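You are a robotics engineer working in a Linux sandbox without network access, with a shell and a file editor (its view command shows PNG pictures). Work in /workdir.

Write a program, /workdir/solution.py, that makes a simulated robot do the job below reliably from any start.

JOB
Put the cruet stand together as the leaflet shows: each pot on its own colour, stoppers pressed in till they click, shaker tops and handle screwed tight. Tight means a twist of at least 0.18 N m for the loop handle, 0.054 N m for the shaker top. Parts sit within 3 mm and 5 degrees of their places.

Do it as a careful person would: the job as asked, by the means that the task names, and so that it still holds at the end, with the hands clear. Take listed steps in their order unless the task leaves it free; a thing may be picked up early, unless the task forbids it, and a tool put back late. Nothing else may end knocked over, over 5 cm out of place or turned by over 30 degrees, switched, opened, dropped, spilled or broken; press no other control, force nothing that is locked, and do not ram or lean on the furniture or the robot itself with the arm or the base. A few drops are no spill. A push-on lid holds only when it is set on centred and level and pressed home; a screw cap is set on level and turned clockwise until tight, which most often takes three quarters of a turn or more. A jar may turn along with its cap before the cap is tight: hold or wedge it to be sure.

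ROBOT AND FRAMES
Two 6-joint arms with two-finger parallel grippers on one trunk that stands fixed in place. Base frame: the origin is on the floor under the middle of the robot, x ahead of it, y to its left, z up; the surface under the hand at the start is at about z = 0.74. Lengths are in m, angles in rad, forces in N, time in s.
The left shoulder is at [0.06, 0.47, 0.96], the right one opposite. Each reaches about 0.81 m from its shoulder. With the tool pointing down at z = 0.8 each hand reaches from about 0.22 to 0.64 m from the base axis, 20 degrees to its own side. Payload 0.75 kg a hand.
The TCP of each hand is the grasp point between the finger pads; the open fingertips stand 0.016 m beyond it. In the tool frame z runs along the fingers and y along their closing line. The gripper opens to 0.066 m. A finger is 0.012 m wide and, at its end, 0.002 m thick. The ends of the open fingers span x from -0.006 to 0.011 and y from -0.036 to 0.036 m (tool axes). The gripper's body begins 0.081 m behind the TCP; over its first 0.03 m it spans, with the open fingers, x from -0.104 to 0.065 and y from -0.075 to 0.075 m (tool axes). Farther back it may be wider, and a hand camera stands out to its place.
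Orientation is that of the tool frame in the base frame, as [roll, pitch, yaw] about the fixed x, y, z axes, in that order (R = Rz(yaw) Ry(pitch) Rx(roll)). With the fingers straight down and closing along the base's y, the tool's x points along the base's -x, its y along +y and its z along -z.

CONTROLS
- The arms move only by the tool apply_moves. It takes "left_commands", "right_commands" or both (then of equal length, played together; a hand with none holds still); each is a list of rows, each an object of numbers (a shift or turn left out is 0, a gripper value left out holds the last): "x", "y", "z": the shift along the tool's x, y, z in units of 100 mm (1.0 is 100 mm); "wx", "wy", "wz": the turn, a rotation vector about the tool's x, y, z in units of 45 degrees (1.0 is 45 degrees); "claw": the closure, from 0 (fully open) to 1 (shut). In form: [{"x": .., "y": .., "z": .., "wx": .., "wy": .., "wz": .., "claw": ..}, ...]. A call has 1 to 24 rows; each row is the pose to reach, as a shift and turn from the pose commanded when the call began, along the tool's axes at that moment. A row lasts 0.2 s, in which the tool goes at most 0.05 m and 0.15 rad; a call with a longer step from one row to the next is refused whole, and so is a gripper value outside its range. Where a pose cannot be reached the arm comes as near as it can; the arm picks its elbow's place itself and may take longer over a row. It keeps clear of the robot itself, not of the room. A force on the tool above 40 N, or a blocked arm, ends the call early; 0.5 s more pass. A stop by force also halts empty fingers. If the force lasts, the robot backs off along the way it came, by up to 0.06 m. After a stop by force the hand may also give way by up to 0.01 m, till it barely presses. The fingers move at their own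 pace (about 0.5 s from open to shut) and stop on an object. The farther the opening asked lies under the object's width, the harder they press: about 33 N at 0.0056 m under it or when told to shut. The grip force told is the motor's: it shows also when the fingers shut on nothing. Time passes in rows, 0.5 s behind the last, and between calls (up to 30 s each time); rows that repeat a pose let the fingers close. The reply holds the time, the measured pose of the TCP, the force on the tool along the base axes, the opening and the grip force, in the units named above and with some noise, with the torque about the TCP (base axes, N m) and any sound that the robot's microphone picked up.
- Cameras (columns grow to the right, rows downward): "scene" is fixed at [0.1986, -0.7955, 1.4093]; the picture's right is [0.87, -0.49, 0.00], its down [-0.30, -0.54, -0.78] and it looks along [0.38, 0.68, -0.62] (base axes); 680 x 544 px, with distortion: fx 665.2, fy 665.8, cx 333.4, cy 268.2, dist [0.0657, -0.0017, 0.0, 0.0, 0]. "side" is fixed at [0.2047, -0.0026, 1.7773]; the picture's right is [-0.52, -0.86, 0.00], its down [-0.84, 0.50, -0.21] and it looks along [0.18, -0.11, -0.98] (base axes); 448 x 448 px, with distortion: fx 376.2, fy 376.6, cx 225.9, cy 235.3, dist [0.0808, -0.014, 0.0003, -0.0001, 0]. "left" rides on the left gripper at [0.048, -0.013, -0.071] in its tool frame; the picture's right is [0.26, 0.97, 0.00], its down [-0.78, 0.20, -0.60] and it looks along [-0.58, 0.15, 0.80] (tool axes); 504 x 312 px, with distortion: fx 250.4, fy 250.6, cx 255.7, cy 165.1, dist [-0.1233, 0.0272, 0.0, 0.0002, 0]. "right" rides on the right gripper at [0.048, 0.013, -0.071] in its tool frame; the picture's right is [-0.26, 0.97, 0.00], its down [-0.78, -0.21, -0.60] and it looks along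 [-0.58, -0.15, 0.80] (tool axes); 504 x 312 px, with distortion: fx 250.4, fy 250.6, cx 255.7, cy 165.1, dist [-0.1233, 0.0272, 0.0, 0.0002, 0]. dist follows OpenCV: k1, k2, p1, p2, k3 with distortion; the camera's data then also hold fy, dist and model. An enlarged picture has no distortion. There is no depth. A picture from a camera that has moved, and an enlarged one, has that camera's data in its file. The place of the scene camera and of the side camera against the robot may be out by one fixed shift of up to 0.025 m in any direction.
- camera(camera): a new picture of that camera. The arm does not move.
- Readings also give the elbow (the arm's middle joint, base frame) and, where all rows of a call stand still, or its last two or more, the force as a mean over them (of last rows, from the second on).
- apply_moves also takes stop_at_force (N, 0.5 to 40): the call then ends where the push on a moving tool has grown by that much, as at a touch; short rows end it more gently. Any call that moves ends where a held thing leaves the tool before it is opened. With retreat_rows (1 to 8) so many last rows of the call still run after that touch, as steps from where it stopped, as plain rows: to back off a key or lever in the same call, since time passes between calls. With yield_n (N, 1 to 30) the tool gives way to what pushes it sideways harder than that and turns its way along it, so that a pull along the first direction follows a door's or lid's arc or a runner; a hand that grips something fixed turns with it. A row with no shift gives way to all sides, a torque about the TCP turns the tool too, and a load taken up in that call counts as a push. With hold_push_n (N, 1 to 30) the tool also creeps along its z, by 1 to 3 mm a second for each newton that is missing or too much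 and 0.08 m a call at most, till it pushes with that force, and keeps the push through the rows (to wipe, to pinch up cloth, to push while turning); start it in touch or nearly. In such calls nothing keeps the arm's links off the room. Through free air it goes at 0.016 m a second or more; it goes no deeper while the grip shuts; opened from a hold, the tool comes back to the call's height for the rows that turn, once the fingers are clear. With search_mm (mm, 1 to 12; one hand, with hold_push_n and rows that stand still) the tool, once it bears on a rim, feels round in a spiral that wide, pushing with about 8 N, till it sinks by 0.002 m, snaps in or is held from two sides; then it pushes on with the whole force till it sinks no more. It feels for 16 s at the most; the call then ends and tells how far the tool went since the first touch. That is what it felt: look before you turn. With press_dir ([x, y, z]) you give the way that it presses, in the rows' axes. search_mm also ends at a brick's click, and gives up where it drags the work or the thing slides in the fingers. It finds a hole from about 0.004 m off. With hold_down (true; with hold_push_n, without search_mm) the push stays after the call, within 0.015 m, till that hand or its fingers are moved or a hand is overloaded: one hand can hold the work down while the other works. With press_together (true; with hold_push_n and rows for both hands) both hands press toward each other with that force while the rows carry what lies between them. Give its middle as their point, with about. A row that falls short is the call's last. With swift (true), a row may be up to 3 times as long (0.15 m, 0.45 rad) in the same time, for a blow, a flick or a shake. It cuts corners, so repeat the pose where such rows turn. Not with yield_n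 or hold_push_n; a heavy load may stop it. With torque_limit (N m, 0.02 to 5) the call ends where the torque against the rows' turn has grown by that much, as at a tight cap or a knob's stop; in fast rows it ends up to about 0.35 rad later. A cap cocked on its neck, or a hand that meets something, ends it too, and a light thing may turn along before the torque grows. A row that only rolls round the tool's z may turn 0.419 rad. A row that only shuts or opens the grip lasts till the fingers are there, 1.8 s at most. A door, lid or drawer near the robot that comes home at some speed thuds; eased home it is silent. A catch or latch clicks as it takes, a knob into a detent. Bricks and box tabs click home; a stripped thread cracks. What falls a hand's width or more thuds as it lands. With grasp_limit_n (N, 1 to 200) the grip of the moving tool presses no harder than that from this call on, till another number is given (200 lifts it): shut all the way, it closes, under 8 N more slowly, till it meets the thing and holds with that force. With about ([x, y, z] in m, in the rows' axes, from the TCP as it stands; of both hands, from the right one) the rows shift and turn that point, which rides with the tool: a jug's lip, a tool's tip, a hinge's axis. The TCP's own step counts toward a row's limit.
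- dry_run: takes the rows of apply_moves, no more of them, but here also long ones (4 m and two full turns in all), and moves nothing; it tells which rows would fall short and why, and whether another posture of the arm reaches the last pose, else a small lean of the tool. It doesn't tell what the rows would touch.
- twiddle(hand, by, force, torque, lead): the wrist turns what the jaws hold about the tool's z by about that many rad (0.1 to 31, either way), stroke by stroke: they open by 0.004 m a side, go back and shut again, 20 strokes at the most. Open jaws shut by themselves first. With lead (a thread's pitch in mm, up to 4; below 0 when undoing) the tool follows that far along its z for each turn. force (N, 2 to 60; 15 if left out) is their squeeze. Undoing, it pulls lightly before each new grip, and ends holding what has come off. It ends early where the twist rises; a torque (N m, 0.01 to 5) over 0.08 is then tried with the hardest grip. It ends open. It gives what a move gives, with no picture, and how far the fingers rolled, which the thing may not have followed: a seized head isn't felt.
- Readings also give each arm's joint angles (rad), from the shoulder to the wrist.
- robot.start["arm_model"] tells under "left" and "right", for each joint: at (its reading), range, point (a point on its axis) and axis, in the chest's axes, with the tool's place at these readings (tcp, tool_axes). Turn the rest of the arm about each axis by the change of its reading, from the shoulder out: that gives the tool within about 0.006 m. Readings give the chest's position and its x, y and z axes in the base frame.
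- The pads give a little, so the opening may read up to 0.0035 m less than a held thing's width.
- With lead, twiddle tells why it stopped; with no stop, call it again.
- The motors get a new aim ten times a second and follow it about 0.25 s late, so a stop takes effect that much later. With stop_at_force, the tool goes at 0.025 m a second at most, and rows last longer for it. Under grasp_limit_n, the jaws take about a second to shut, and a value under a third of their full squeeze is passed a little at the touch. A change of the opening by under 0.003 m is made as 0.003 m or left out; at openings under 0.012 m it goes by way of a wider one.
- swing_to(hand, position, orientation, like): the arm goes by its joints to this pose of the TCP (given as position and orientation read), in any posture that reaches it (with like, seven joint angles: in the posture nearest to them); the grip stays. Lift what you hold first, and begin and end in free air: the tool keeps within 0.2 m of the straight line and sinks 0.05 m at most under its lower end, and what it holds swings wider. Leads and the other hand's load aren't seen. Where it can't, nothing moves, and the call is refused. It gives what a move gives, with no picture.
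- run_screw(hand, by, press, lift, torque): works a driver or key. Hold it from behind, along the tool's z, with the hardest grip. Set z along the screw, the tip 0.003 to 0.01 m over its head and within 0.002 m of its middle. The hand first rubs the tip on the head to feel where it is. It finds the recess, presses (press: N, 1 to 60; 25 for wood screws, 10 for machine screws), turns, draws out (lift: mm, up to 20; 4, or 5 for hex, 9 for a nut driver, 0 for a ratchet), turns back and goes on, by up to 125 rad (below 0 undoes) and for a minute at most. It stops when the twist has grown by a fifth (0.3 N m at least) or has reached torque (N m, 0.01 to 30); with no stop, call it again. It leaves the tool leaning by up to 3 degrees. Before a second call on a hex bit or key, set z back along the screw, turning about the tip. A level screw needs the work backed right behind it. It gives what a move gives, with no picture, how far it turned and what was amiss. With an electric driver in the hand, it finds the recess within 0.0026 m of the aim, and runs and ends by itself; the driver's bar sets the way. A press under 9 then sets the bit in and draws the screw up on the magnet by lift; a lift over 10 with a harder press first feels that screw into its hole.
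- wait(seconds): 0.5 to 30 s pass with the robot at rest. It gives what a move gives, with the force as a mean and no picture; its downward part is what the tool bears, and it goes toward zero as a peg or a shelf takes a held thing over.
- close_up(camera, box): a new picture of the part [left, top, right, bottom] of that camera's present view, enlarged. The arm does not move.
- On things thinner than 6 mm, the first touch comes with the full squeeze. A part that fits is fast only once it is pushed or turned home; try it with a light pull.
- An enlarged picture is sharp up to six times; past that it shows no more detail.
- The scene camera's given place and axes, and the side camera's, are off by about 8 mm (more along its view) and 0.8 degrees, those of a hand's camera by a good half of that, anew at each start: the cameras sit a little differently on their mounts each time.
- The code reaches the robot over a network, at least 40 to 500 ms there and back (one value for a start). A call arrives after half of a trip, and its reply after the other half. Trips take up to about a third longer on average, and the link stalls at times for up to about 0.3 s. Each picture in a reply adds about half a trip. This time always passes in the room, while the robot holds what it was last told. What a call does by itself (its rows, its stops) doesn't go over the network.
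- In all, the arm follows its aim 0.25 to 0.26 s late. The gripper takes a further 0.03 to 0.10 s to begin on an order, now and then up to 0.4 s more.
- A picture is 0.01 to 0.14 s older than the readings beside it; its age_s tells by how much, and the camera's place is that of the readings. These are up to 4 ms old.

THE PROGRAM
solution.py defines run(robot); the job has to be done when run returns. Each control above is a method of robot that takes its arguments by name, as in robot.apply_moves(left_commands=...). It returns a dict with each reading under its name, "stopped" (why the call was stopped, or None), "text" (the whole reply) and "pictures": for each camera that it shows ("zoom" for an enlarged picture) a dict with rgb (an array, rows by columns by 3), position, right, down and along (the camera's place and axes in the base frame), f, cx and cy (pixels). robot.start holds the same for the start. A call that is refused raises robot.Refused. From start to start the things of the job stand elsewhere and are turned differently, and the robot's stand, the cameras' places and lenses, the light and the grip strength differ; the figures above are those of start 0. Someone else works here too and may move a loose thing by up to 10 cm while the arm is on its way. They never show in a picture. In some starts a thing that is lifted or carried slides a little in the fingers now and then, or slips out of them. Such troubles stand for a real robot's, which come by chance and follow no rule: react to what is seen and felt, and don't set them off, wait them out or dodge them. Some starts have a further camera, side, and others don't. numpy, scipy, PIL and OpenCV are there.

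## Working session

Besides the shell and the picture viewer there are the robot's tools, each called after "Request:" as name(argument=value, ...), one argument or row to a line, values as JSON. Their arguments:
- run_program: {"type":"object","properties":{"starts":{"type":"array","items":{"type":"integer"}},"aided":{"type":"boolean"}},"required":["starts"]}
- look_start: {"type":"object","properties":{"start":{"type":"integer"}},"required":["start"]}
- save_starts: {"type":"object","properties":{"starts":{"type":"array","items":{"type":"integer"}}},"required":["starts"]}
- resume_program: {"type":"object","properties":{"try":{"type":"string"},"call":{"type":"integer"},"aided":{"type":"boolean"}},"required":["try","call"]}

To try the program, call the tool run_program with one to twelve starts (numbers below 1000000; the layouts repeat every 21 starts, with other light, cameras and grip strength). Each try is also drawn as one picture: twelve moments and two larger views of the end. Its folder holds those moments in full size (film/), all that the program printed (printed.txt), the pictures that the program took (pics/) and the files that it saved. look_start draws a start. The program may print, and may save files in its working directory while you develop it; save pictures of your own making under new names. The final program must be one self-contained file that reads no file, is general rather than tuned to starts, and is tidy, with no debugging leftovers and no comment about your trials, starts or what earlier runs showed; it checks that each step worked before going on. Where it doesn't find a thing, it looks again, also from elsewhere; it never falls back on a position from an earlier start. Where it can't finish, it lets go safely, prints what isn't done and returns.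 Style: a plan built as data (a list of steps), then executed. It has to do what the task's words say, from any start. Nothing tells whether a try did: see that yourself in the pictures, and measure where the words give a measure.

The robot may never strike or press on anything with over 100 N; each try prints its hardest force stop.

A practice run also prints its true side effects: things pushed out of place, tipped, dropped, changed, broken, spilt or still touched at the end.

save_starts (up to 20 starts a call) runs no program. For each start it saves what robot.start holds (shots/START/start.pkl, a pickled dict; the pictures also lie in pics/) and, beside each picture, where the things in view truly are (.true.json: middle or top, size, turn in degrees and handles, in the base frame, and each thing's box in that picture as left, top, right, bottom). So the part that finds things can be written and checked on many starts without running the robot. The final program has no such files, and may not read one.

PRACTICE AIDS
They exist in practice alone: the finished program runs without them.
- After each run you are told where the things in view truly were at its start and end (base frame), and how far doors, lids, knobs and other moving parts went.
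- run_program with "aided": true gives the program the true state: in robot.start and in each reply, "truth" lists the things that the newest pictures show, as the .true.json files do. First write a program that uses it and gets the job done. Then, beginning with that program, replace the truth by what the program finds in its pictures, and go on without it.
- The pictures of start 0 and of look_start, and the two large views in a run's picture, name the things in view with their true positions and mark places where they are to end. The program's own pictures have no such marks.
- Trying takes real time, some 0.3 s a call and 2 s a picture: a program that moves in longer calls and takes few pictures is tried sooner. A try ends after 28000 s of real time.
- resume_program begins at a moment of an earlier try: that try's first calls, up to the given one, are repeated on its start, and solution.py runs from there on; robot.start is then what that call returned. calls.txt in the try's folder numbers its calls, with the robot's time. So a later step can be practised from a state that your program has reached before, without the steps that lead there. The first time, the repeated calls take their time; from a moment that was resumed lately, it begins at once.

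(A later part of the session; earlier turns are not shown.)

```bash
cd /workdir && cat src/f_bench.py src/f_scout.py
```

```text
from e_plan import *

KIT = (('base', 'base', 'metal'), ('collar', 'collar', 'metal'), ('gallery', 'gallery', 'metal'),
       ('oil cruet', 'cruet', 'green'), ('vinegar cruet', 'cruet', 'brown'), ('sauce cruet', 'cruet', 'red'),
       ('oil stopper', 'stopper', 'green'), ('vinegar stopper', 'stopper', 'brown'),
       ('sauce stopper', 'stopper', 'red'), ('salt shaker', 'shaker', 'white'), ('pepper shaker', 'shaker', 'black'),
       ('first top', 'top', 'metal'), ('second top', 'top', 'metal'), ('crock', 'crock', 'yellow'),
       ('liner', 'liner', 'blue'), ('lid', 'lid', 'yellow'), ('handle', 'handle', 'metal'), ('rest', 'rest', 'wood'))
PARKED = (0.25, -15, 1.08, 0, 0)
OPEN = 0.066


def station(arm, distance, azimuth, height, tilt, roll):
    """Joint angles for a tool pose given around the shoulder, in degrees and mirrored for the left arm."""
    mirror = 1 if arm.side == 'right' else -1
    azimuth = mirror * azimuth * DEG
    point = SHOULDER[arm.side] * (1, 1, 0) + (distance * np.cos(azimuth), distance * np.sin(azimuth), height)
    return arm.solve(tool_pose(point, azimuth, tilt * DEG, mirror * roll * DEG))


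def hull_of(points):
    """The sides of a twelve-cornered outline round the points: outward normals, and how far out each side lies."""
    normals = spin(EZ, np.arange(12) * np.pi / 6)[:, :2, 0]
    return normals, (points @ normals.T).max(0)


def outside(hull, points):
    return (points[..., :2] @ hull[0].T - hull[1]).max(-1)


class Bench:
    """The arms, what is known of the things on the table, and the ways to look at them."""

    def __init__(self, robot):
        self.robot = robot
        self.arms = [Arm(robot, side) for side in SHOULDER]
        self.things = {name: Thing(name, kind, colour) for name, kind, colour in KIT}
        self.base = self.things['base']
        self.dice = np.random.default_rng(0)
        self.forget()

    def forget(self):
        self.rig, self.field, self.court, self.back = Rig(self.arms), None, None, 0.8
        for thing in self.things.values():
            thing.pose = None

    def missing(self):
        return [thing for thing in self.things.values() if thing.pose is None]

    def standing(self, *skip):
        held = [arm.load for arm in self.arms]
        return [t for t in self.things.values() if t.pose is not None and t not in skip and t not in held]

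    def solids(self, *skip):
        return np.vstack([TRUNK] + [solids_of(t.shape, t.pose) for t in self.standing(*skip)])

    def space(self, *skip):
        return Space(self.solids(*skip), self.ground)

    def fence(self):
        """Take the patch that the kit is spread over as the only part of the table that is known to be clear."""
        points = np.vstack([carry(t.pose, t.shape.skin)[:, :2] for t in self.standing()])
        self.field, self.court = hull_of(points), hull_of(np.vstack([points, points * (0, 1)]))
        self.back = points[:, 0].max()

    def ground(self, points):
        beyond = 0.13 if self.court is None else outside(self.court, points)
        unknown = max([0] + [2 * thing.shape.middle[2] + 0.005 for thing in self.missing() if thing.kind != 'handle'])
        return TABLE + np.maximum(np.clip(1.2 * (beyond - 0.03), unknown, 0.15),
                                  np.clip(2.5 * (points[..., 0] - self.back - 0.03), 0, 0.35))

    def others(self, arm, *skip):
        shown = [(t.shape, t.pose) for t in self.standing(*skip)]
        return shown + ([(arm.load.shape, arm.tool @ arm.hold)] if arm and arm.load and arm.load not in skip else [])

    def go(self, arm, goal, **options):
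        load = carry(arm.hold, arm.load.shape.skin) if arm.load else np.zeros((0, 3))
        stopped = arm.follow(route(arm, goal, self.space(), load), **options)
        if stopped:
            raise Trouble('the %s arm was stopped on its way: %s' % (arm.side, stopped))

    def park(self, arm):
        goal = station(arm, *PARKED)
        if np.abs(goal - arm.q).max() > 0.15:
            self.go(arm, goal)

    def make_way(self, arm):
        for other in self.arms:
            if other is not arm:
                self.park(other)

    def wide(self, arm):
        arm.call('wait', seconds=0.5)
        return View(self.robot.camera(camera=arm.side)['pictures'][arm.side], arm)

    def zoom(self, arm, box):
        return View(self.robot.close_up(camera=arm.side, box=[int(edge) for edge in box])['pictures']['zoom'], arm)

    def photo(self, arm, points, border=0.0):
        """An enlarged picture that takes in these points."""
        arm.call('wait', seconds=0.5)
        lens = View(arm.first_picture, arm, arm.reading)
        uv, pad = lens.project(points), border / lens.pixel(points.mean(0)) + 3
        low, high = np.clip(uv.min(0) - pad, 0, lens.size), np.clip(uv.max(0) + pad, 0, lens.size)
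        half = np.maximum((high - low) / 2, 24)
        middle = np.clip((low + high) / 2, half, lens.size - half)
        return self.zoom(arm, np.round(np.r_[middle - half, middle + half]))

    def viewpoints(self, arm, point, distance, count=1500):
        """Joint angles from which the camera has the point in free sight, and what each costs."""
        draw = self.dice.uniform
        tools = tool_pose(np.zeros((count, 3)), heading(point - arm.shoulder) + draw(-1.3, 1.3, count),
                          draw(0, 1, count) ** 2, draw(-np.pi, np.pi, count))
        sight = arm.mount[:3, :3] @ unit((0, -0.26, 1))
        aim = arm.mount[:3, 3] + sight * draw(0.9, 1.15, (count, 1)) * distance
        tools[:, :3, 3] = point - np.einsum('nij,nj->ni', tools[:, :3, :3], aim)
        tools = tools[(tools[:, :3, :3] @ sight)[:, 2] < -0.55]
        cost = burden(arm, raised(tools, -0.02), arm.gap + 0.02, self.space(), 0.02)
        return arm.solve(tools[np.isfinite(cost)]), cost[np.isfinite(cost)]
from f_bench import *

STATIONS = ((0.25, 15, 1.08, 0, 0), (0.45, 60, 1.05, 0, 55), (0.58, 52, 1.0, 30, 140), (0.6, 15, 1.0, 30, 140),
            (0.42, 35, 1.02, 30, 140))
LYING = ('stopper', 'handle')
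# Large things are looked for first, so that their parts are not taken for small ones.
WAVES = (('rest', 'gallery', 'cruet'), ('shaker', 'crock', 'liner', 'lid', 'collar', 'top', 'handle'), ('stopper',))
# Lift in mm, slope and roll in degrees, of a thing that lies partly on the rest.
PROPPED = {'stopper': [(5, slope, 0) for slope in (-40, -20, 20, 40)] + [(10, 0, 0)],
           'handle': [(lift, slope, roll) for lift, slope in ((4, -5), (4, 5), (9, 0)) for roll in (-20, 0, 20)]}


def lies(T):
    return 0.3 < lean(T) < 2.8


def level(T, shape):
    """The pose nearest to T in which the shape rests on the bare table."""
    rest = min(shape.rests(), key=lambda rest: abs(lean(rest) - lean(T)))
    return pose(carry(T, shape.middle[None])[0] * (1, 1, 0) + TABLE * EZ, EZ * heading(T[:3, 2 if lies(T) else 0])) @ rest


def attitudes(kind, fallen):
    """The poses over the origin in which a kind is usually found, or all that it can come to rest in."""
    shape, poses = SHAPES[kind], []
    for rest in shape.rests():
        if fallen or (lies(rest) if kind in LYING else lean(rest) < 0.3):
            span = 2 * np.pi if lies(rest) or kind == 'rest' else np.pi / 3 if kind in ('base', 'gallery') else 0
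            count = int(span * shape.radius / (5.5 * MM)) + 1
            poses += list(spin(EZ, np.arange(count) * span / count) @ rest)
    return poses


def seen_as(thing, T):
    return thing.shape.polished() if thing.kind == 'top' or thing.kind == 'handle' and lies(T) else thing.shape


def standout(views, shape, poses, colour):
    """How much more of this colour the shape has at each pose than the table round it."""
    halo = carry(poses, shape.middle[None]) + spin(EZ, AZIMUTHS[::4])[:, :3, 0] * (shape.radius + 0.008)
    around_it = 0 if colour in ('metal', 'white') else tinted(views, halo, colour).mean(-1)
    return tinted(views, carry(poses, shape.core), colour).mean(-1) - 0.6 * around_it


class Scout(Bench):
    """Finding the things, and the arms' own errors."""

    def survey(self):
        """Look over the whole table with both hand cameras, and find every thing."""
        views = []
        self.forget()
        for arm in self.arms:
            arm.jaws(OPEN)
            arm.lift(max(0, 1.02 - arm.tool[2, 3]), 0.04)
            arm.follow(station(arm, *PARKED))
        for arm in self.arms:
            for place in STATIONS:
                arm.follow(station(arm, *place))
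                views += [self.wide(arm), self.zoom(arm, (0, 0, 252, 156)), self.zoom(arm, (252, 0, 504, 156))]
            arm.follow(station(arm, *PARKED))
        views += self.calibrate(self.spot_base(views[::3]))
        self.identify([view.refresh() for view in views])
        self.adjust(views)
        self.fence()
        self.search([thing.middle for thing in self.standing()], views)
        self.fence()

    def spot_base(self, views):
        """The base's rough pose, from whichever single picture shows it best."""
        shape, found = self.base.shape, []
        wells = np.array([np.add(around(k), (0, 0, 14)) for k in range(6)]) * MM
        for view in views:
            for score, T in zip(*Atlas([view], 3 * MM).peaks(shape, attitudes('base', False)[::2], 3)):
                match = np.array([tinted([view], carry(T, wells), colour) for colour in WELLS])
                found += [(score * np.roll(match, -k, 1).diagonal().mean(), T @ spin(EZ, k * np.pi / 3)) for k in range(6)]
        log('base', *sorted((round(float(s), 2) for s, _ in found), reverse=True)[:8])
        score, T = max(found, key=lambda entry: entry[0])
        if score < 0.08:
            raise Trouble('the base is not to be seen')
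        return T

    def calibrate(self, T):
        """Find both arms' errors from pictures of the base, taken in very different postures."""
        self.base.pose, self.back = T, T[0, 3] + 0.1
        shape, spot, views = self.base.shape, Spot(T, (0.05, 0.05, 0.3 * MM, 0.002, 0.002, 0.2)), []
        for arm in self.arms:
            qs, _ = self.viewpoints(arm, T[:3, 3] + 0.017 * EZ, 0.3, 4000)
            tools = arm.place(qs)
            qs = qs[(tools[:, 2, 3] > 0.9) & (tools[:, 0, 3] < T[0, 3] - 0.03) & (np.abs(qs[:, 3]) < 1.4)]
            if len(qs) < 6:
                raise Trouble('the %s hand cannot get a view of the base' % arm.side)
            chosen = [qs[:, 5].argmax()]
            while len(chosen) < 6:
                chosen.append(np.linalg.norm((qs[:, None] - qs[chosen]) * (3, 1, 1, 1.5, 1.5, 1), axis=2).min(1).argmax())
            for count, q in enumerate(sorted(qs[chosen], key=lambda q: q[5])):
                self.go(arm, q)
                reach = 0.032 / (1 + count) ** 0.7
                start = spot.pose if count else self.spot_base([self.wide(arm)])
                views.append(self.photo(arm, carry(start, shape.skin), reach))
                doubt = leeway(start, start, reach / MM / 2, reach / MM / 10)
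                turns = AZIMUTHS[:5] * 0.4 - 8 * DEG if count < 2 else np.zeros(1)
                start = slide(views[-1], shape, start @ spin(EZ, turns), doubt, 0.04)[0][1]
                fit = Fit(views[-1], shape, Fit(views[-1], shape, start, doubt, reach=5 * MM).pose, doubt, prior=start)
                self.rig.add(spot, fit)
                self.rig.solve()
            self.park(arm)
        for _ in range(2):
            self.rig.sights = []
            fits = [Fit(view.refresh(), shape, spot.pose, leeway(T, T, 4, 0.7), reach=2 * MM) for view in views]
            for fit in fits:
                self.rig.add(spot, fit)
            self.rig.solve()
        log('calibrate', np.array([fit.support for fit in fits]), self.rig.misfit, spot.pose[:3, 3], *[a.errors / np.r_[[DEG] * 6, [MM] * 6, [DEG] * 3] for a in self.arms])
        if sum(fit.support < 0.3 or misfit > 40 for fit, misfit in zip(fits, self.rig.misfit)) > 1:
            raise Trouble('the pictures of the base do not agree')
        self.base.pose = spot.pose
        return views

    def adjust(self, views):
        """Sharpen the arms' errors with all the standing things, and then the things' poses."""
        self.rig.sights, spots = [], {}
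        for thing in self.standing():
            if not lies(thing.pose):
                T, shape = level(thing.pose, thing.shape), seen_as(thing, thing.pose)
                spots[thing] = Spot(T, (0.05, 0.05, 0.3 * MM, 0.002, 0.002, 0.1))
                others, doubt = self.others(None, thing), leeway(T, T, (3, 3, 2), 0.5)
                for view in views:
                    if view.focal[0] > 300 and view.clear(view.project(thing.middle), 15):
                        for _, start in slide(view, shape, [T], doubt, 4 * MM, others):
                            fit = Fit(view, shape, start, doubt, others, reach=2 * MM)
                            if fit.share > 0.6 and fit.support > 0.4:
                                self.rig.add(spots[thing], fit)
        self.rig.solve(3)
        views = [view.refresh() for view in views]
        for thing in self.standing():
            thing.pose = spots[thing].pose if thing in spots else self.examine(views, thing, level(thing.pose, thing.shape))[0]

    def search(self, clues, views=(), fallen=False):
        """Look from ever new places, nearest the clues first, till every thing is known beyond doubt."""
        views, sought = list(views), [thing for thing in self.things.values() if thing.pose is None or thing.doubtful]
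        places = block(np.arange(230, 800, 25), np.arange(-700, 701, 25), (1000 * TABLE + 15,))
        likely = np.exp(-np.linalg.norm((places[:, None] - clues)[..., :2], axis=2).min(1) / 0.07)
        checked = np.full((1, 3), np.inf)
        for _ in range(8):
            doubtful = [thing for thing in sought if thing.pose is not None and thing.doubtful
                        and np.linalg.norm(checked - thing.middle, axis=1).min() > 0.02]
            if not doubtful and not self.missing():
                return
            for thing in doubtful:
                checked = np.vstack([checked, thing.middle])
                for _ in range(2):
                    views += self.explore(carry(thing.pose, thing.shape.core), 1, views[-1:])
            for _ in range(2 if self.missing() else 0):
                wanted = likely * np.exp(-sum(np.minimum(view.merit(places), 1) for view in views))
                near = np.linalg.norm(places - places[wanted.argmax()], axis=1) < 0.09
                views += self.explore(places[near], wanted[near], views[-1:]) + [self.wide(self.looking)]
            for thing in sought:
                thing.pose = None if thing.doubtful else thing.pose
            self.identify(views, fallen)
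        if self.missing():
            raise Trouble('the %s is nowhere to be seen' % self.missing()[0].name)

    def explore(self, places, wanted, last):
        """A picture from where most is seen of the wanted places, and not from where the last one was taken."""
        others, options = self.others(None), []
        for arm in self.arms:
            qs, costs = self.viewpoints(arm, places.mean(0), 0.2 + 0.7 * np.ptp(places, axis=0).max() ** 1.2)
            for q, cost in zip(qs[:20], costs):
                lens = View(arm.first_picture, arm, q - arm.offset)
                gain = np.sum(wanted * lens.merit(places) * lens.unhidden(places + 0.012 * unit(lens.eye - places), others))
                fresh = min([1] + [np.linalg.norm(view.eye - lens.eye) / 0.12 for view in last])
                options.append((gain * fresh / (4 + cost + 0.3 * np.abs(q - arm.q).max()), arm, q))
        if not options:
            return []
        _, self.looking, q = max(options, key=lambda option: option[0])
        self.make_way(self.looking)
        self.go(self.looking, q)
        return [self.photo(self.looking, places, 0.025)]

    def identify(self, views, fallen=False):
        """Give a pose to each missing thing that the pictures show."""
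        atlas = Atlas(views)
        for wave in WAVES:
            found = []
            for kind in wave:
                things = [thing for thing in self.missing() if thing.kind == kind]
                if things:
                    found += self.candidates(views, things, *atlas.peaks(SHAPES[kind], attitudes(kind, fallen), 300))
            for merit, thing, T in sorted(found, key=lambda entry: -entry[0]):
                if merit > 0.27 and self.vacant(carry(T, np.vstack([thing.shape.skin, thing.shape.core]))):
                    if thing.pose is None:
                        thing.pose, thing.sup, thing.doubtful = T, merit, merit < 0.43
                    else:
                        log('  rival', thing.name, '%.2f' % merit, T[:2, 3])

    def candidates(self, views, things, scores, poses):
        """Merit, thing and pose for the likeliest places of these things, which are all of one kind."""
        shape, picks, found = things[0].shape, set(), []
        footprints = carry(poses, shape.core)[:, :, None] * (1, 1, 0)
        free = self.vacant(footprints, *[self.things['rest']] * (things[0].kind in LYING)).mean(1) > 0.7
        for thing in things:
            ranks = scores * free * standout(views, shape, poses, thing.colour)
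            picks |= {k for k in np.argsort(-ranks)[:4 + len(things)] if ranks[k] > 0.5 * ranks.max()}
        for k in picks:
            T, support = self.examine(views, things[0], poses[k])
            found += [(support * tinted(views, carry(T, shape.core), thing.colour).mean() ** 0.5, thing, T) for thing in things]
        return found

    def vacant(self, points, *skip):
        """Whether each set of points lies neither in nor under a known thing."""
        lifted = np.maximum(points, (-9, -9, TABLE + 3.6 * MM))
        return room(lifted, 0, self.solids(*skip)) > -2.5 * MM

    def examine(self, views, thing, T):
        """Fit a thing that seems to be at T in the pictures that show it best; returns its pose and support."""
        shape, others, rest = seen_as(thing, T), self.others(None, thing), self.things['rest']
        skin = carry(T, shape.skin)
        merits = [np.mean(view.merit(skin) * view.unhidden(skin, others)) for view in views]
        chosen = []
        for k in np.argsort(merits)[::-1]:
            if merits[k] > 0.15 * max(merits) and all(np.linalg.norm(views[k].eye - v.eye) > 0.02 for v in chosen):
                chosen.append(views[k])
        middle = pose(carry(T, shape.middle[None])[0])
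        starts, shifts, turns = [T], (3, 3, 0.7), (1, 1, 2 if thing.kind in ('gallery', 'rest') else 0.1)
        if lies(T) and chosen:
            ways, turns = [(0, 0, 0)], (2, 2, 8)
            if rest.pose is not None and room(skin[None], 0, solids_of(rest.shape, rest.pose)) < 6 * MM:
                ways, shifts, turns = ways + PROPPED.get(thing.kind, []), 3, 10
            yaws = AZIMUTHS[::2] if shape.radius < 0.04 else np.array([0])
            starts = [middle @ pose(lift * MM * EZ, yaw * EZ) @ np.linalg.inv(middle) @ T @ pose(shape.middle)
                      @ spin(EY, slope * DEG) @ spin(EZ, roll * DEG) @ pose(-shape.middle)
                      for lift, slope, roll in ways for yaw in yaws]
            slid = slide(chosen[0], shape, starts, leeway(T, middle, (5, 5, 0.1), 0.1), 0.012, others)
            starts = [start for _, start in slid[:5]] or [T]
        found = []
        for start in starts:
            doubt = leeway(start, pose(carry(start, shape.middle[None])[0]), shifts, turns)
            found.append(triangulate(chosen[:3], shape, start, doubt, others))
        return max(found, key=lambda entry: entry[1])
```

```bash
cd /workdir && cat src/g_hands.py dev/xp.py dev/rec.py
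```

```text
from f_scout import *

# Height at which each kind is gripped and its width there, in mm.
GRIP = {'base': (35, 8), 'collar': (20, 20), 'gallery': (16.5, 21), 'cruet': (100, 22), 'stopper': (25.5, 20),
        'shaker': (47.5, 36), 'top': (9.5, 36), 'crock': (47.5, 36), 'liner': (50, 36), 'lid': (20.5, 14),
        'handle': (80, 13)}
TILTS, DEPTHS = (grid.ravel() for grid in np.meshgrid(np.arange(-165, 181, 15) * DEG, (7 * MM, 3.5 * MM)))
# Grips that are shallow, slanted, or leave the camera looking along the table, are less exact.
AWKWARD = ((7 * MM - DEPTHS) / (4 * MM) + (TILTS / (70 * DEG)) ** 2
           + np.clip((np.abs(TILTS + 35 * DEG) - 40 * DEG) / (25 * DEG), 0, 1.7) ** 2)
PROBES = [np.zeros(3)] + [np.array(around(i, 2.2 * MM)) for i in (0, 3, 1, 4, 2, 5)]


def width(thing):
    return GRIP[thing.kind][1] * MM


def grip_point(thing):
    return GRIP[thing.kind][0] * MM * EZ


@functools.lru_cache(None)
def grasps(thing):
    """Tool poses in the thing's frame by way and azimuth, and which of them keep the hand off the thing."""
    tools = tool_pose(grip_point(thing), AZIMUTHS, TILTS[:, None]) @ pose(
        (-1.2 * MM, 0, -0.016) + DEPTHS[:, None, None] * EZ)
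    skin, _ = hand_skin(width(thing) + 2 * MM)
    return tools, room(carry(tools, skin), 0, thing.shape.solids, 2 * MM) > -0.5 * MM


def graspable(tools):
    return (tools[..., 2, 2] < 0.05) & (np.abs(tools[..., 2, 1]) < 0.2)


class Hands(Scout):
    """Picking things up and putting them down."""

    def handling(self, thing, T, opening):
        """What it costs each arm to have its fingers round the thing at T, by way and azimuth."""
        tools, usable = grasps(thing)
        tools, space = T @ tools, self.space(thing)
        usable = usable & graspable(tools)
        cost = np.full((2,) + usable.shape, np.inf)
        for k, arm in enumerate(self.arms):
            cost[k][usable] = burden(arm, tools[usable], width(thing) + opening, space)
        return cost

    def spots(self, thing, near, count, keep_out=()):
        """Free places on the table, the nearest ones first."""
        radius = np.hypot(*thing.shape.points[:, :2].T).max() if lean(thing.pose) < 0.3 else thing.shape.radius
        places = self.free_table(radius + 0.012)
        posts = places[:, None] + np.array([5, 25, 60])[:, None] * MM * EZ
        free = room(posts, radius, np.vstack([self.solids(thing), *keep_out]), radius + 0.05)
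        cost = np.where(free > 0.014, np.linalg.norm(places - near, axis=1) - 3 * free, np.inf)
        chosen = []
        while len(chosen) < count and np.isfinite(cost).any():
            chosen.append(places[cost.argmin()])
            cost[np.linalg.norm(places - chosen[-1], axis=1) < 0.055] = np.inf
        return chosen

    def plan(self, thing, goal, keep_out=()):
        """The first leg of the cheapest way to the goal: arm, grasp, and the stop on the table, if any.

        goal is a pose, or else the arm that is to have the thing within easy reach."""
        def leg(picks, puts, keyed=False):
            cost = picks + (puts if keyed else puts.min(2, keepdims=True)) + AWKWARD[:, None]
            return cost.min(), np.unravel_index(cost.argmin(), cost.shape)

        def outcome(index, stop):
            return self.arms[index[0]], grasps(thing)[0][index[1:]], stop

        start = self.handling(thing, thing.pose, 0.014)
        if isinstance(goal, Arm):
            end, near = np.full(start.shape, 2.0), thing.middle
            end[self.arms.index(goal)], best, first = 0, np.inf, None
        else:
            end, near = self.handling(thing, goal, 0.006), (0.38, 0.3 * goal[1, 3], TABLE)
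            best, index = leg(start, end)
            if thing.kind == 'gallery' and leg(start, end, True)[0] < best + 1.5:
                best, index = leg(start, end, True)
            first = outcome(index, None)
        log('plan', thing.name, 'direct %.1f' % best, 'pick %.1f put %.1f' % (start.min(), end.min()))
        if best > 6.5 and np.isfinite(start).any() and np.isfinite(end).any():
            rests = sorted(thing.shape.rests(), key=lambda rest: abs(lean(rest) - lean(thing.pose)))
            rests = [rest for rest in rests if lean(rest) > 0.3 or thing.kind not in ('stopper', 'handle')]
            for rest in rests:
                turns = np.arange(8) * np.pi / 4 if 0.3 < lean(rest) < 2.8 else [heading(thing.pose[:3, 0])]
                for stop in [pose(spot, EZ * turn) @ rest for spot in self.spots(thing, near, 8, keep_out) for turn in turns]:
                    there = self.handling(thing, stop, 0.014)
                    cost, index = leg(start, there, thing.kind == 'handle')
                    cost += 3.5 + min(leg(there, end)[0], 20 + 5 * lean(rest))
                    if cost < best:
                        best, first = cost, outcome(index, stop)
                if best < 15:
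                    break
            log('  staged %.1f' % best, first and first[2] is not None and first[2][:3, 3])
        if not np.isfinite(best):
            raise Trouble('the %s cannot be taken where it lies or brought to its place' % thing.name)
        return first

    def measure(self, arm, thing, doubt, reach, view=None):
        view = view or self.photo(arm, carry(thing.pose, thing.shape.skin), reach)
        shape = thing.shape.polished() if thing.kind == 'handle' and lean(thing.pose) > 1 else thing.shape
        others = self.others(arm, thing)
        found = slide(view, shape, [thing.pose], doubt, reach, others)
        start = found[0][1] if found else thing.pose
        fit = Fit(view, shape, start, doubt, others, thing.pose, 1.5 * MM)
        self.robot.note('fit', name=thing.name, pose=fit.pose, prior=thing.pose, errors=arm.errors.copy(), q=arm.reading, gap=arm.gap, side=arm.side, others=[(t.kind, t.pose) for t in self.standing(thing)], shiny=shape.shiny)
        log('measure', thing.name, 'sup %.2f share %.2f' % (fit.support, fit.share), (fit.pose - thing.pose)[:3, 3] * 1e3, gap_between(thing.pose, fit.pose)[3:] / DEG)
        return fit

    def backed_off(self, arm, tool, distance=0.06):
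        """The tool drawn back along its fingers."""
        for share in (1, 0.7, 0.4):
            back = tool @ pose(-distance * share * EZ)
            if ease(arm.solve(back)) > -0.03:
                break
        return back

    def take(self, thing, arm, grasp):
        """Look at the thing from close by and shut the fingers on it."""
        self.make_way(arm)
        arm.jaws(width(thing) + 0.016)
        self.go(arm, arm.solve(self.backed_off(arm, thing.pose @ grasp)))
        lying = lean(thing.pose) > 0.3
        doubt = leeway(thing.pose, pose(thing.middle), (3, 3, 1 if lying else 0.7), (2, 2, 6) if lying else (0.3, 0.3, 2))
        fit = self.measure(arm, thing, doubt, 8 * MM)
        if fit.support < 0.27:
            raise Lost(thing)
        thing.pose = fit.pose
        tool = thing.pose @ grasp
        arm.line(tool @ pose(-0.016 * EZ))
        arm.settle(tool @ pose(-0.016 * EZ), (0, 0, 0.01), 2 * MM, 2)
        arm.line(tool, step=0.01)
        miss = arm.settle(tool, (0, 0, 0.01), 1.2 * MM, 2)
        arm.jaws(0)
        hold = np.linalg.inv(arm.tool) @ thing.pose
        log('take', thing.name, arm.side, 'miss', miss * 1e3, 'gap %.1f' % (arm.gap * 1e3), 'at', carry(hold, grip_point(thing)[None])[0] * 1e3, 'tilt %.0f' % (180 - lean(grasp) / DEG), 'q', arm.q / DEG)
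        if not -4 * MM < arm.gap - width(thing) < 2 * MM:
            arm.jaws(width(thing) + 0.016)
            arm.line(self.backed_off(arm, arm.tool))
            raise Lost(thing)
        # The pads centre the thing between them and lay its axis along their faces.
        point = carry(hold, grip_point(thing)[None])[0]
        arm.load = thing
        arm.hold = pose(point * (1, 0, 1), np.cross(hold[:3, 2], hold[:3, 2] * (1, 0, 1))) @ pose(-point) @ hold

    def in_hand(self, arm):
        thing = arm.load
        view = self.photo(arm, carry(arm.tool @ arm.hold, thing.shape.skin), 4 * MM)
        thing.pose = view.tool @ arm.hold
        pinch = view.tool @ pose(carry(arm.hold, grip_point(thing)[None])[0])
        turns = 3 if thing.kind in ('gallery', 'handle') else 0.7
        fit = self.measure(arm, thing, leeway(thing.pose, pinch, (1.2, 0.8, 1.2), (0.7, 2, turns)), 3 * MM, view)
        if fit.support > 0.27:
            arm.hold = np.linalg.inv(view.tool) @ fit.pose
        return fit

    def best_turn(self, arm, seat):
        """The turn about its own axis with which the held thing is best set at seat."""
        thing = arm.load
        angles = AZIMUTHS[::18] if thing.kind == 'handle' and lean(seat) > 0.3 else AZIMUTHS
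        turns = spin(EZ, angles)
        tools = seat @ turns @ np.linalg.inv(arm.hold)
        cost = burden(arm, tools, width(thing) + 0.006, self.space()) + np.where(graspable(tools), 0, 30)
        if thing.kind == 'gallery':
            cost += 1.5 * (angles > 0) + 0.3 * np.abs(wrap(angles))
        if not np.isfinite(cost).any():
            raise Trouble('the %s cannot be set down the way it is held' % thing.name)
        return turns[cost.argmin()]

    def hover(self, arm, seat, height):
        for extra in (height, 0.7 * height, 0.4 * height):
            q = arm.solve(raised(seat @ np.linalg.inv(arm.hold), extra))
            if ease(q) > -0.05:
                break
        self.go(arm, q)

    def set_down(self, arm, stop):
        stop = stop @ self.best_turn(arm, stop)
        self.hover(arm, stop, 0.03)
        self.in_hand(arm)
        goal = stop @ np.linalg.inv(arm.hold)
        arm.line(raised(goal, 0.006))
        arm.line(raised(goal, -0.003), step=0.004)
        self.let_go(arm, raised(arm.tool @ arm.hold, (stop - arm.tool @ arm.hold)[2, 3]))

    def insert(self, arm):
        """Lower the held thing into its place, feeling for the way in if it does not go at once."""
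        thing = arm.load
        turn = self.best_turn(arm, thing.seat)
        self.hover(arm, thing.mouth @ turn, 0.05)
        guide = thing.guide
        loose = guide.kind not in ('base', 'gallery')
        doubt = leeway(guide.pose, pose(guide.pose[:3, 3]), (1.5, 1.5, 0.7), (1.2, 1.2, 1) if loose else (0.3, 0.3, 2))
        fit = self.measure(arm, guide, doubt, 3 * MM)
        if fit.support > 0.27:
            guide.pose = fit.pose
        self.in_hand(arm)
        back, foot = turn @ np.linalg.inv(arm.hold), arm.hold[:3, 3]
        bite = min(thing.entry, 0.008)
        for probe in PROBES:
            aim = pose(probe) @ thing.mouth @ back
            arm.line(raised(aim, 0.012))
            arm.settle(raised(aim, 0.01), foot, 1.5 * MM, 2)
            arm.lift((aim - arm.tool)[2, 3] + 0.004, 0.004)
            miss = arm.settle(raised(aim, 0.003), foot, 0.7 * MM)
            aim = raised(arm.tool, (aim - arm.tool)[2, 3])
            left = self.lower(arm, raised(aim, -bite), 0.4 * bite, (3,))
            log('probe', probe * 1e3, 'miss', miss * 1e3, 'at', (arm.tool @ arm.hold - thing.mouth)[:3, 3] * 1e3, arm.force)
            if left < 0.6 * bite:
                break
            arm.relax()
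        else:
            arm.line(raised(aim, 0.02))
            raise Trouble('the %s does not go in' % thing.name)
        shift = (arm.tool @ arm.hold - thing.mouth)[:3, 3] * (-0.5, -0.5, 0)
        left = self.lower(arm, pose(shift) @ raised(aim, -thing.entry), 2.5 * MM, (5, 8, 11, 14))
        log('  down', (arm.tool @ arm.hold - thing.seat)[:3, 3] * 1e3, arm.force)
        if left > 0.004:
            arm.relax()
            arm.line(raised(aim, 0.025), step=0.008)
            raise Trouble('the %s does not go down' % thing.name)
        return thing.seat @ turn

    def lower(self, arm, goal, within, pushes):
        """Go down to goal, pushing harder while the tool stays above it; returns by how much it does."""
        if (arm.tool - goal)[2, 3] > 0.016:
            arm.line(raised(goal, 0.01), step=0.008, pressed=True)
        arm.line(raised(goal, -1.5 * MM), step=0.004, pressed=True)
        for newtons in pushes:
            if (arm.tool - goal)[2, 3] > within:
                arm.press(goal, newtons)
                log('    push', newtons, (arm.tool - goal)[:3, 3] * 1e3, arm.force)
        return (arm.tool - goal)[2, 3]

    def let_go(self, arm, T):
        """Open the fingers, draw back and see where the thing has stayed."""
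        thing, arm.load = arm.load, None
        arm.relax()
        arm.jaws(width(thing) + 0.008)
        thing.pose = T
        arm.line(self.backed_off(arm, arm.tool))
        lying = lean(T) > 0.3
        fit = self.measure(arm, thing, leeway(T, pose(thing.middle), (3, 3, 1.5), (2, 2, 6 if lying else 2)), 4 * MM)
        if fit.support < 0.27:
            raise Lost(thing)
        thing.pose = fit.pose

    def fetch(self, thing, goal, keep_out=()):
        """Get the thing into a hand that can bring it to goal, by way of the table if need be."""
        for _ in range(4):
            arm, grasp, stop = self.plan(thing, goal, keep_out)
            self.take(thing, arm, grasp)
            arm.line(raised(arm.tool, 0.02))
            if stop is not None:
                self.set_down(arm, stop)
            if stop is None or isinstance(goal, Arm):
                return arm
        raise Trouble('the %s cannot be brought to its place' % thing.name)

    def align(self, thing):
        """Turn the gallery on the post till its rings stand over their wells."""
        for _ in range(5):
            angle = gap_between(thing.pose, thing.seat)[5]
            log('align', angle / DEG)
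            if abs(angle) < 1.5 * DEG:
                return
            cost = self.handling(thing, thing.pose, 0.014) + self.handling(thing, thing.seat, 0.006) + 3 * AWKWARD[:, None]
            index = np.unravel_index(cost.argmin(), cost.shape)
            arm = self.arms[index[0]]
            self.take(thing, arm, grasps(thing)[0][index[1:]])
            start, angle = arm.tool, gap_between(thing.pose, thing.seat)[5]
            turns = np.linspace(0, angle, int(abs(angle) / 0.1) + 2)[1:]
            arm.follow(arm.solve(thing.pose @ spin(EZ, turns) @ np.linalg.inv(thing.pose) @ start), 0.01)
            self.let_go(arm, thing.pose @ spin(EZ, gap_between(thing.pose, arm.tool @ arm.hold)[5]))
        raise Trouble('the gallery does not line up with the wells')

    def click(self, thing):
        """Press a stopper home with the shut fingertips."""
        crown = carry(thing.pose, 0.035 * EZ[None])[0]
        tilts = np.arange(-30, 31, 10)[:, None] * DEG
        tools = tool_pose(crown, AZIMUTHS, tilts) @ pose((-0.002, 0, -0.016))
        cost = np.array([burden(arm, tools, 0, self.space(thing)) + (tilts / (12 * DEG)) ** 2 for arm in self.arms])
        index = np.unravel_index(cost.argmin(), cost.shape)
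        arm, goal = self.arms[index[0]], tools[index[1:]]
        self.make_way(arm)
        arm.jaws(0)
        self.go(arm, arm.solve(raised(goal, 0.025)))
        arm.line(raised(goal, 0.008))
        arm.settle(raised(goal, 0.005), (0, 0, 0.016), 1 * MM, 2)
        arm.line(raised(goal, -0.002), step=0.004)
        heard = False
        for newtons in range(8, 45, 6):
            stopped = arm.press(goal, newtons)
            heard = 'heard' in arm.reply['text']
            log('  press', newtons, gap_between(goal, arm.tool) / np.repeat([MM, DEG], 3), arm.force, heard, stopped)
            if heard or stopped:
                break
        arm.relax()
        arm.line(raised(goal, 0.03))
        return heard

    def drag(self, goal):
        base = self.base
        shift = pose(np.append(goal - base.pose[:2, 3], 0))
        cost = self.handling(base, base.pose, 0.012) + self.handling(base, shift @ base.pose, 0.012) + (TILTS[:, None] / 0.7) ** 2 + (DEPTHS[:, None] < 5 * MM) * 5
        index = np.unravel_index(cost.argmin(), cost.shape)
        arm = self.arms[index[0]]
        self.take(base, arm, grasps(base)[0][index[1:]])
        end = raised(shift @ arm.tool, 0.003)
        aim = end
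        for k in range(3):
            stopped = arm.line(aim, step=0.008, pressed=k > 0)
            log('  drag', (end - arm.tool)[:3, 3] * 1e3, arm.force, stopped, arm.gap * 1e3)
            aim = pose((end - arm.tool)[:3, 3] * (1, 1, 0)) @ aim
            if stopped or np.linalg.norm((end - arm.tool)[:2, 3]) < 4 * MM:
                break
        arm.relax()
        base.pose = pose(((arm.tool @ arm.hold) - base.pose)[:3, 3] * (1, 1, 0)) @ base.pose
        arm.load = None
        arm.jaws(0.03)
        arm.line(self.backed_off(arm, arm.tool, 0.08))
        view = self.photo(arm, carry(base.pose, base.shape.skin), 0.01)
        doubt = leeway(base.pose, base.pose, (10, 10, 0.3), (0.1, 0.1, 3))
        found = slide(view, base.shape, base.pose @ spin(EZ, np.arange(-44, 45, 4) * DEG), doubt, 0.015, self.others(arm, base))
        log('  found', [(round(s, 2), round(gap_between(base.pose, T)[5] / DEG)) for s, T in found[:3]])
        base.pose = found[0][1]
        base.pose = self.measure(arm, base, doubt, 2 * MM, view).pose
"""dev harness: truth-initialised bench"""
import sys,os; sys.path[:0]=['/workdir/src','/workdir/dev']
from f_bench import *; from rec import Rec
import pickle,time
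np.set_printoptions(precision=2,suppress=True,linewidth=220)
START=int(os.getcwd().split('start')[-1]) if 'start' in os.getcwd() else -1
NAMES={'cruet base':'base','spacer collar':'collar','ring gallery':'gallery','mustard crock':'crock','mustard liner':'liner','mustard lid':'lid','loop handle':'handle','shaker top':'first top'}
_log=None
def log(*a):
    global _log
    _log=_log or open('log.txt','a'); print(*a,file=_log,flush=True)
def layout_truth(s):
    import dv,rec
    L=rec.read(dv.RUNS[21+s%21]); truth={}
    for l in L:
        for t in l[2].get('truth',[]): truth[NAMES.get(t['name'],t['name'])]=t
    return truth
KINDS={n:k for n,k,c in KIT}
def tpose(t): return pose([*t['centre'][:2],TABLE],[0,0,(t['yaw']+90)*DEG])
def calibrate(b,T0):
    spot=Spot(T0,[.05,.05,.0003,.002,.002,.2]); sh=SHAPES['base']; views=[]; base=T0[:3,3]+[0,0,.017]
    for a in b.arms:
        a.line(raised(a.tool,max(0,1.02-a.tool[2,3])),.04); a.follow(station(a,*PARKED))
    for a in b.arms:
        Q,cost=b.viewpoints(a,base,.3,4000); T=a.place(Q); Q=Q[(T[:,2,3]>.9)&(T[:,0,3]<base[0]-.03)&(np.abs(Q[:,3])<1.4)]
        pick=[int(Q[:,5].argmax())]
        while len(pick)<6: pick.append(int(np.linalg.norm((Q[:,None]-Q[pick])*[3,1,1,1.5,1.5,1],axis=2).min(1).argmax()))
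        up=lambda q:q-[0,.25,0,0,0,0]
        for k,i in enumerate(sorted(pick,key=lambda i:Q[i,5]*(1 if a.side=='left' else -1))):
            a.follow([up(a.q),up(Q[i]),Q[i]],rest=1); k=min(k,3)
            v=b.photo(a,carry(spot.pose,sh.skin),(.04,.025,.012,.008)[k]); views.append(v)
            spread=np.repeat([[.02,.06],[.012,.04],[.006,.02],[.004,.012]][k],3)
            ray=np.linalg.inv(spot.pose)[:3,:3]@unit(spot.pose[:3,3]-v.eye)
            c=slide(v,sh,[spot.pose@pose(turn=ray*x) for x in ((-.07,0,.07) if k<2 else (0,))],np.diag((spread*[1,1,1,.01,.01,.01])**2),.04)
            C=np.diag(spread**2); f=Fit(v,sh,c[0][1],C,reach=5*MM); f=Fit(v,sh,f.pose,C,prior=c[0][1]); b.rig.add(spot,f); b.rig.solve()
        a.follow([up(a.q),station(a,*PARKED)])
    for it in range(2):
        b.rig.sights=[]
        for v in views:
            f=Fit(v.refresh(),sh,spot.pose,np.diag(np.repeat([.004,.012],3)**2),reach=2*MM); b.rig.add(spot,f)
        b.rig.solve()
    log('cal misfit',b.rig.misfit,'err',(spot.pose-T0)[:3,3]*1e3); b.base.pose=spot.pose
def truth_bench(robot):
    r=Rec(robot); b=Bench(r); tr=layout_truth(START); b.truth=tr
    calibrate(b,tpose(tr['base']))
    for n,t in tr.items():
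        if n in b.things and n!='base' and t['tilt']==0: b.things[n].pose=tpose(t)
    return b
import g_hands; from g_hands import *
def log(*a):
    global _log
    _log=_log or open('log.txt','a'); print('[%d %.0f]'%(REC[0].n,REC[0].clock) if REC else '',*a,file=_log,flush=True)
REC=[]; LOG.append(log) if START>=0 else None
def save(b,tag):
    r=b.robot; b.robot=None
    for a in b.arms: a.robot=None
    shapes={t.name:t.shape for t in b.things.values()}
    for t in b.things.values(): t.shape=None
    pickle.dump(b,open(f'state_{r.n}.pkl','wb')); b.robot=r; log('STATE',tag)
    for a in b.arms: a.robot=r
    for t in b.things.values(): t.shape=shapes[t.name]
def load(robot,run,n):
    b=pickle.load(open(f'/workdir/runs/{run}_start{START}/state_{n}.pkl','rb')); r=Rec(robot); r.n=n; REC[:]=[r]; b.robot=r
    for a in b.arms: a.robot=r
    for t in b.things.values(): t.shape=SHAPES[t.kind]
    return b
def truth_bench(robot,cls=Hands):
    r=Rec(robot); REC[:]=[r]; b=cls(r); tr=layout_truth(START); b.truth=tr
    calibrate(b,tpose(tr['base']))
    for n,t in tr.items():
        if n in b.things and n!='base' and t['tilt']==0: b.things[n].pose=tpose(t)
    b.obstacles+=[rod((780,y,740),(860,y,940),25) for y in range(-500,500,40)]
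    return b
def retruth(b,name):
    r=b.robot.camera(camera='scene'); T={NAMES.get(t['name'],t['name']):t for t in r['truth']}
    log('truth',name,T.get(name) and [T[name][k] for k in ('centre','yaw','tilt')])
    return T.get(name)
def lying(t,kind):
    mid={'stopper':17.5,'handle':71}[kind]
    return pose(t['centre'])@spin(EZ,(t['yaw']-90)*DEG)@spin(EY,t['tilt']*DEG)@pose((0,0,-mid*MM))
def said(a): return [x for x in a.reply['text'].split('\n') if not x.startswith(('left','right','chest','clock','stopped'))]
def hover(b,arm,seat,entry,host):
    thing=arm.load; width=GRIP[thing.kind][1]*MM; turns=spin(EZ,AZIMUTHS)
    cost=burden(arm,seat@turns@np.linalg.inv(arm.hold),width+.006,b.solids()); seat=seat@turns[cost.argmin()]
    b.go(arm,arm.solve(raised(seat@np.linalg.inv(arm.hold),entry+.03))); arm.line(raised(seat@np.linalg.inv(arm.hold),entry+.012)); b.in_hand(arm)
    fit=b.measure(arm,host,np.array([.003,.003,.001,.015,.015,.02 if host.kind=='base' else .001]),4*MM)
    if fit.support>.4: seat,host.pose=fit.pose@np.linalg.inv(host.pose)@seat,fit.pose
    goal=seat@np.linalg.inv(arm.hold); arm.line(raised(goal,entry+.005)); log('hover',cost.min(),arm.settle(raised(goal,entry+.003),arm.hold[:3,3])*1e3); return seat
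def steps(arm,seat,hs):
    goal=seat@np.linalg.inv(arm.hold)
    for h in hs:
        arm.line(raised(goal,h*MM),step=.004,pressed=True); log('   cmd',h,(arm.tool@arm.hold-seat)[:3,3]*1e3,arm.force,said(arm))

SEATS={'collar':('base','base',(0,0,12),62),'gallery':('base','base',(0,0,42),32),'liner':('crock','crock',(0,0,10),42),'lid':('liner','liner',(0,0,44.6),6.4),
 'first top':('salt shaker','salt shaker',(0,0,58),3),'second top':('pepper shaker','pepper shaker',(0,0,58),3),'handle':('base','base',(0,0,68),6)}
def seats(b):
    for n,t in b.things.items():
        if t.kind in('cruet','shaker','crock'): h=('base','gallery',np.add(around(WELLS.index(t.colour)),(0,0,12)),37.5)
        elif t.kind=='stopper': h=(n.replace('stopper','cruet'),)*2+((0,0,98),10)
        elif n in SEATS: h=SEATS[n]
        else: continue
        t.host,t.guide,t.socket,t.entry=b.things[h[0]],b.things[h[1]],np.array(h[2])*MM,h[3]*MM
def free_table(self,radius):
    g=np.stack(np.meshgrid(np.arange(.3+radius,.62,.015),np.arange(-.42,.25,.015),TABLE),-1).reshape(-1,3); return g
Hands.free_table=free_table
_follow=Arm.follow
def follow(self,path,*a,**k):
    q0,s0=self.reading,self.slack.copy(); out=_follow(self,path,*a,**k)
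    if hasattr(self.robot,'note'): self.robot.note('move',side=self.side,q0=q0,s0=s0,sent=self.sent,s1=self.slack.copy(),q1=self.reading,pressed=k.get('pressed',False),load=self.load and self.load.name,n=len(np.reshape(path,(-1,6))))
    return out
Arm.follow=follow
"""recording proxy + log reader"""
import pickle, time, numpy as np, cv2
def _pack(r):
    r=dict(r)
    if r.get('pictures'):
        r['pictures']={k:dict(p,rgb=cv2.imencode('.png',p['rgb'],[cv2.IMWRITE_PNG_COMPRESSION,1])[1].tobytes()) for k,p in r['pictures'].items()}
    return r
def unpack(r):
    r=dict(r)
    if r.get('pictures'):
        r['pictures']={k:dict(p,rgb=cv2.imdecode(np.frombuffer(p['rgb'],np.uint8),1)) for k,p in r['pictures'].items()}
    return r
class Rec:
    def __init__(s,robot):
        s._r=robot; s.start=robot.start; s.Refused=robot.Refused; s._f=open('rec.pkl','wb'); s.n=0; s.truth=robot.start.get('truth'); s.clock=0
        pickle.dump(('start',{},_pack(robot.start)),s._f)
    def note(s,tag,**k): pickle.dump(('note',dict(k,tag=tag),{}),s._f); s._f.flush()
    def __getattr__(s,name):
        def f(**k):
            try: r=getattr(s._r,name)(**k)
            except s.Refused as e:
                pickle.dump((name,k,{'refused':str(e)}),s._f); s._f.flush(); raise
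            s.n+=1; s.clock=r.get('clock',s.clock); s.truth=r.get('truth',s.truth)
            pickle.dump((name,k,_pack(r)),s._f); s._f.flush(); return r
        return f
def read(run):
    import glob
    f=open(glob.glob(f'/workdir/runs/{run}/rec.pkl')[0],'rb'); out=[]
    while True:
        try: out.append(pickle.load(f))
        except Exception: return out
```

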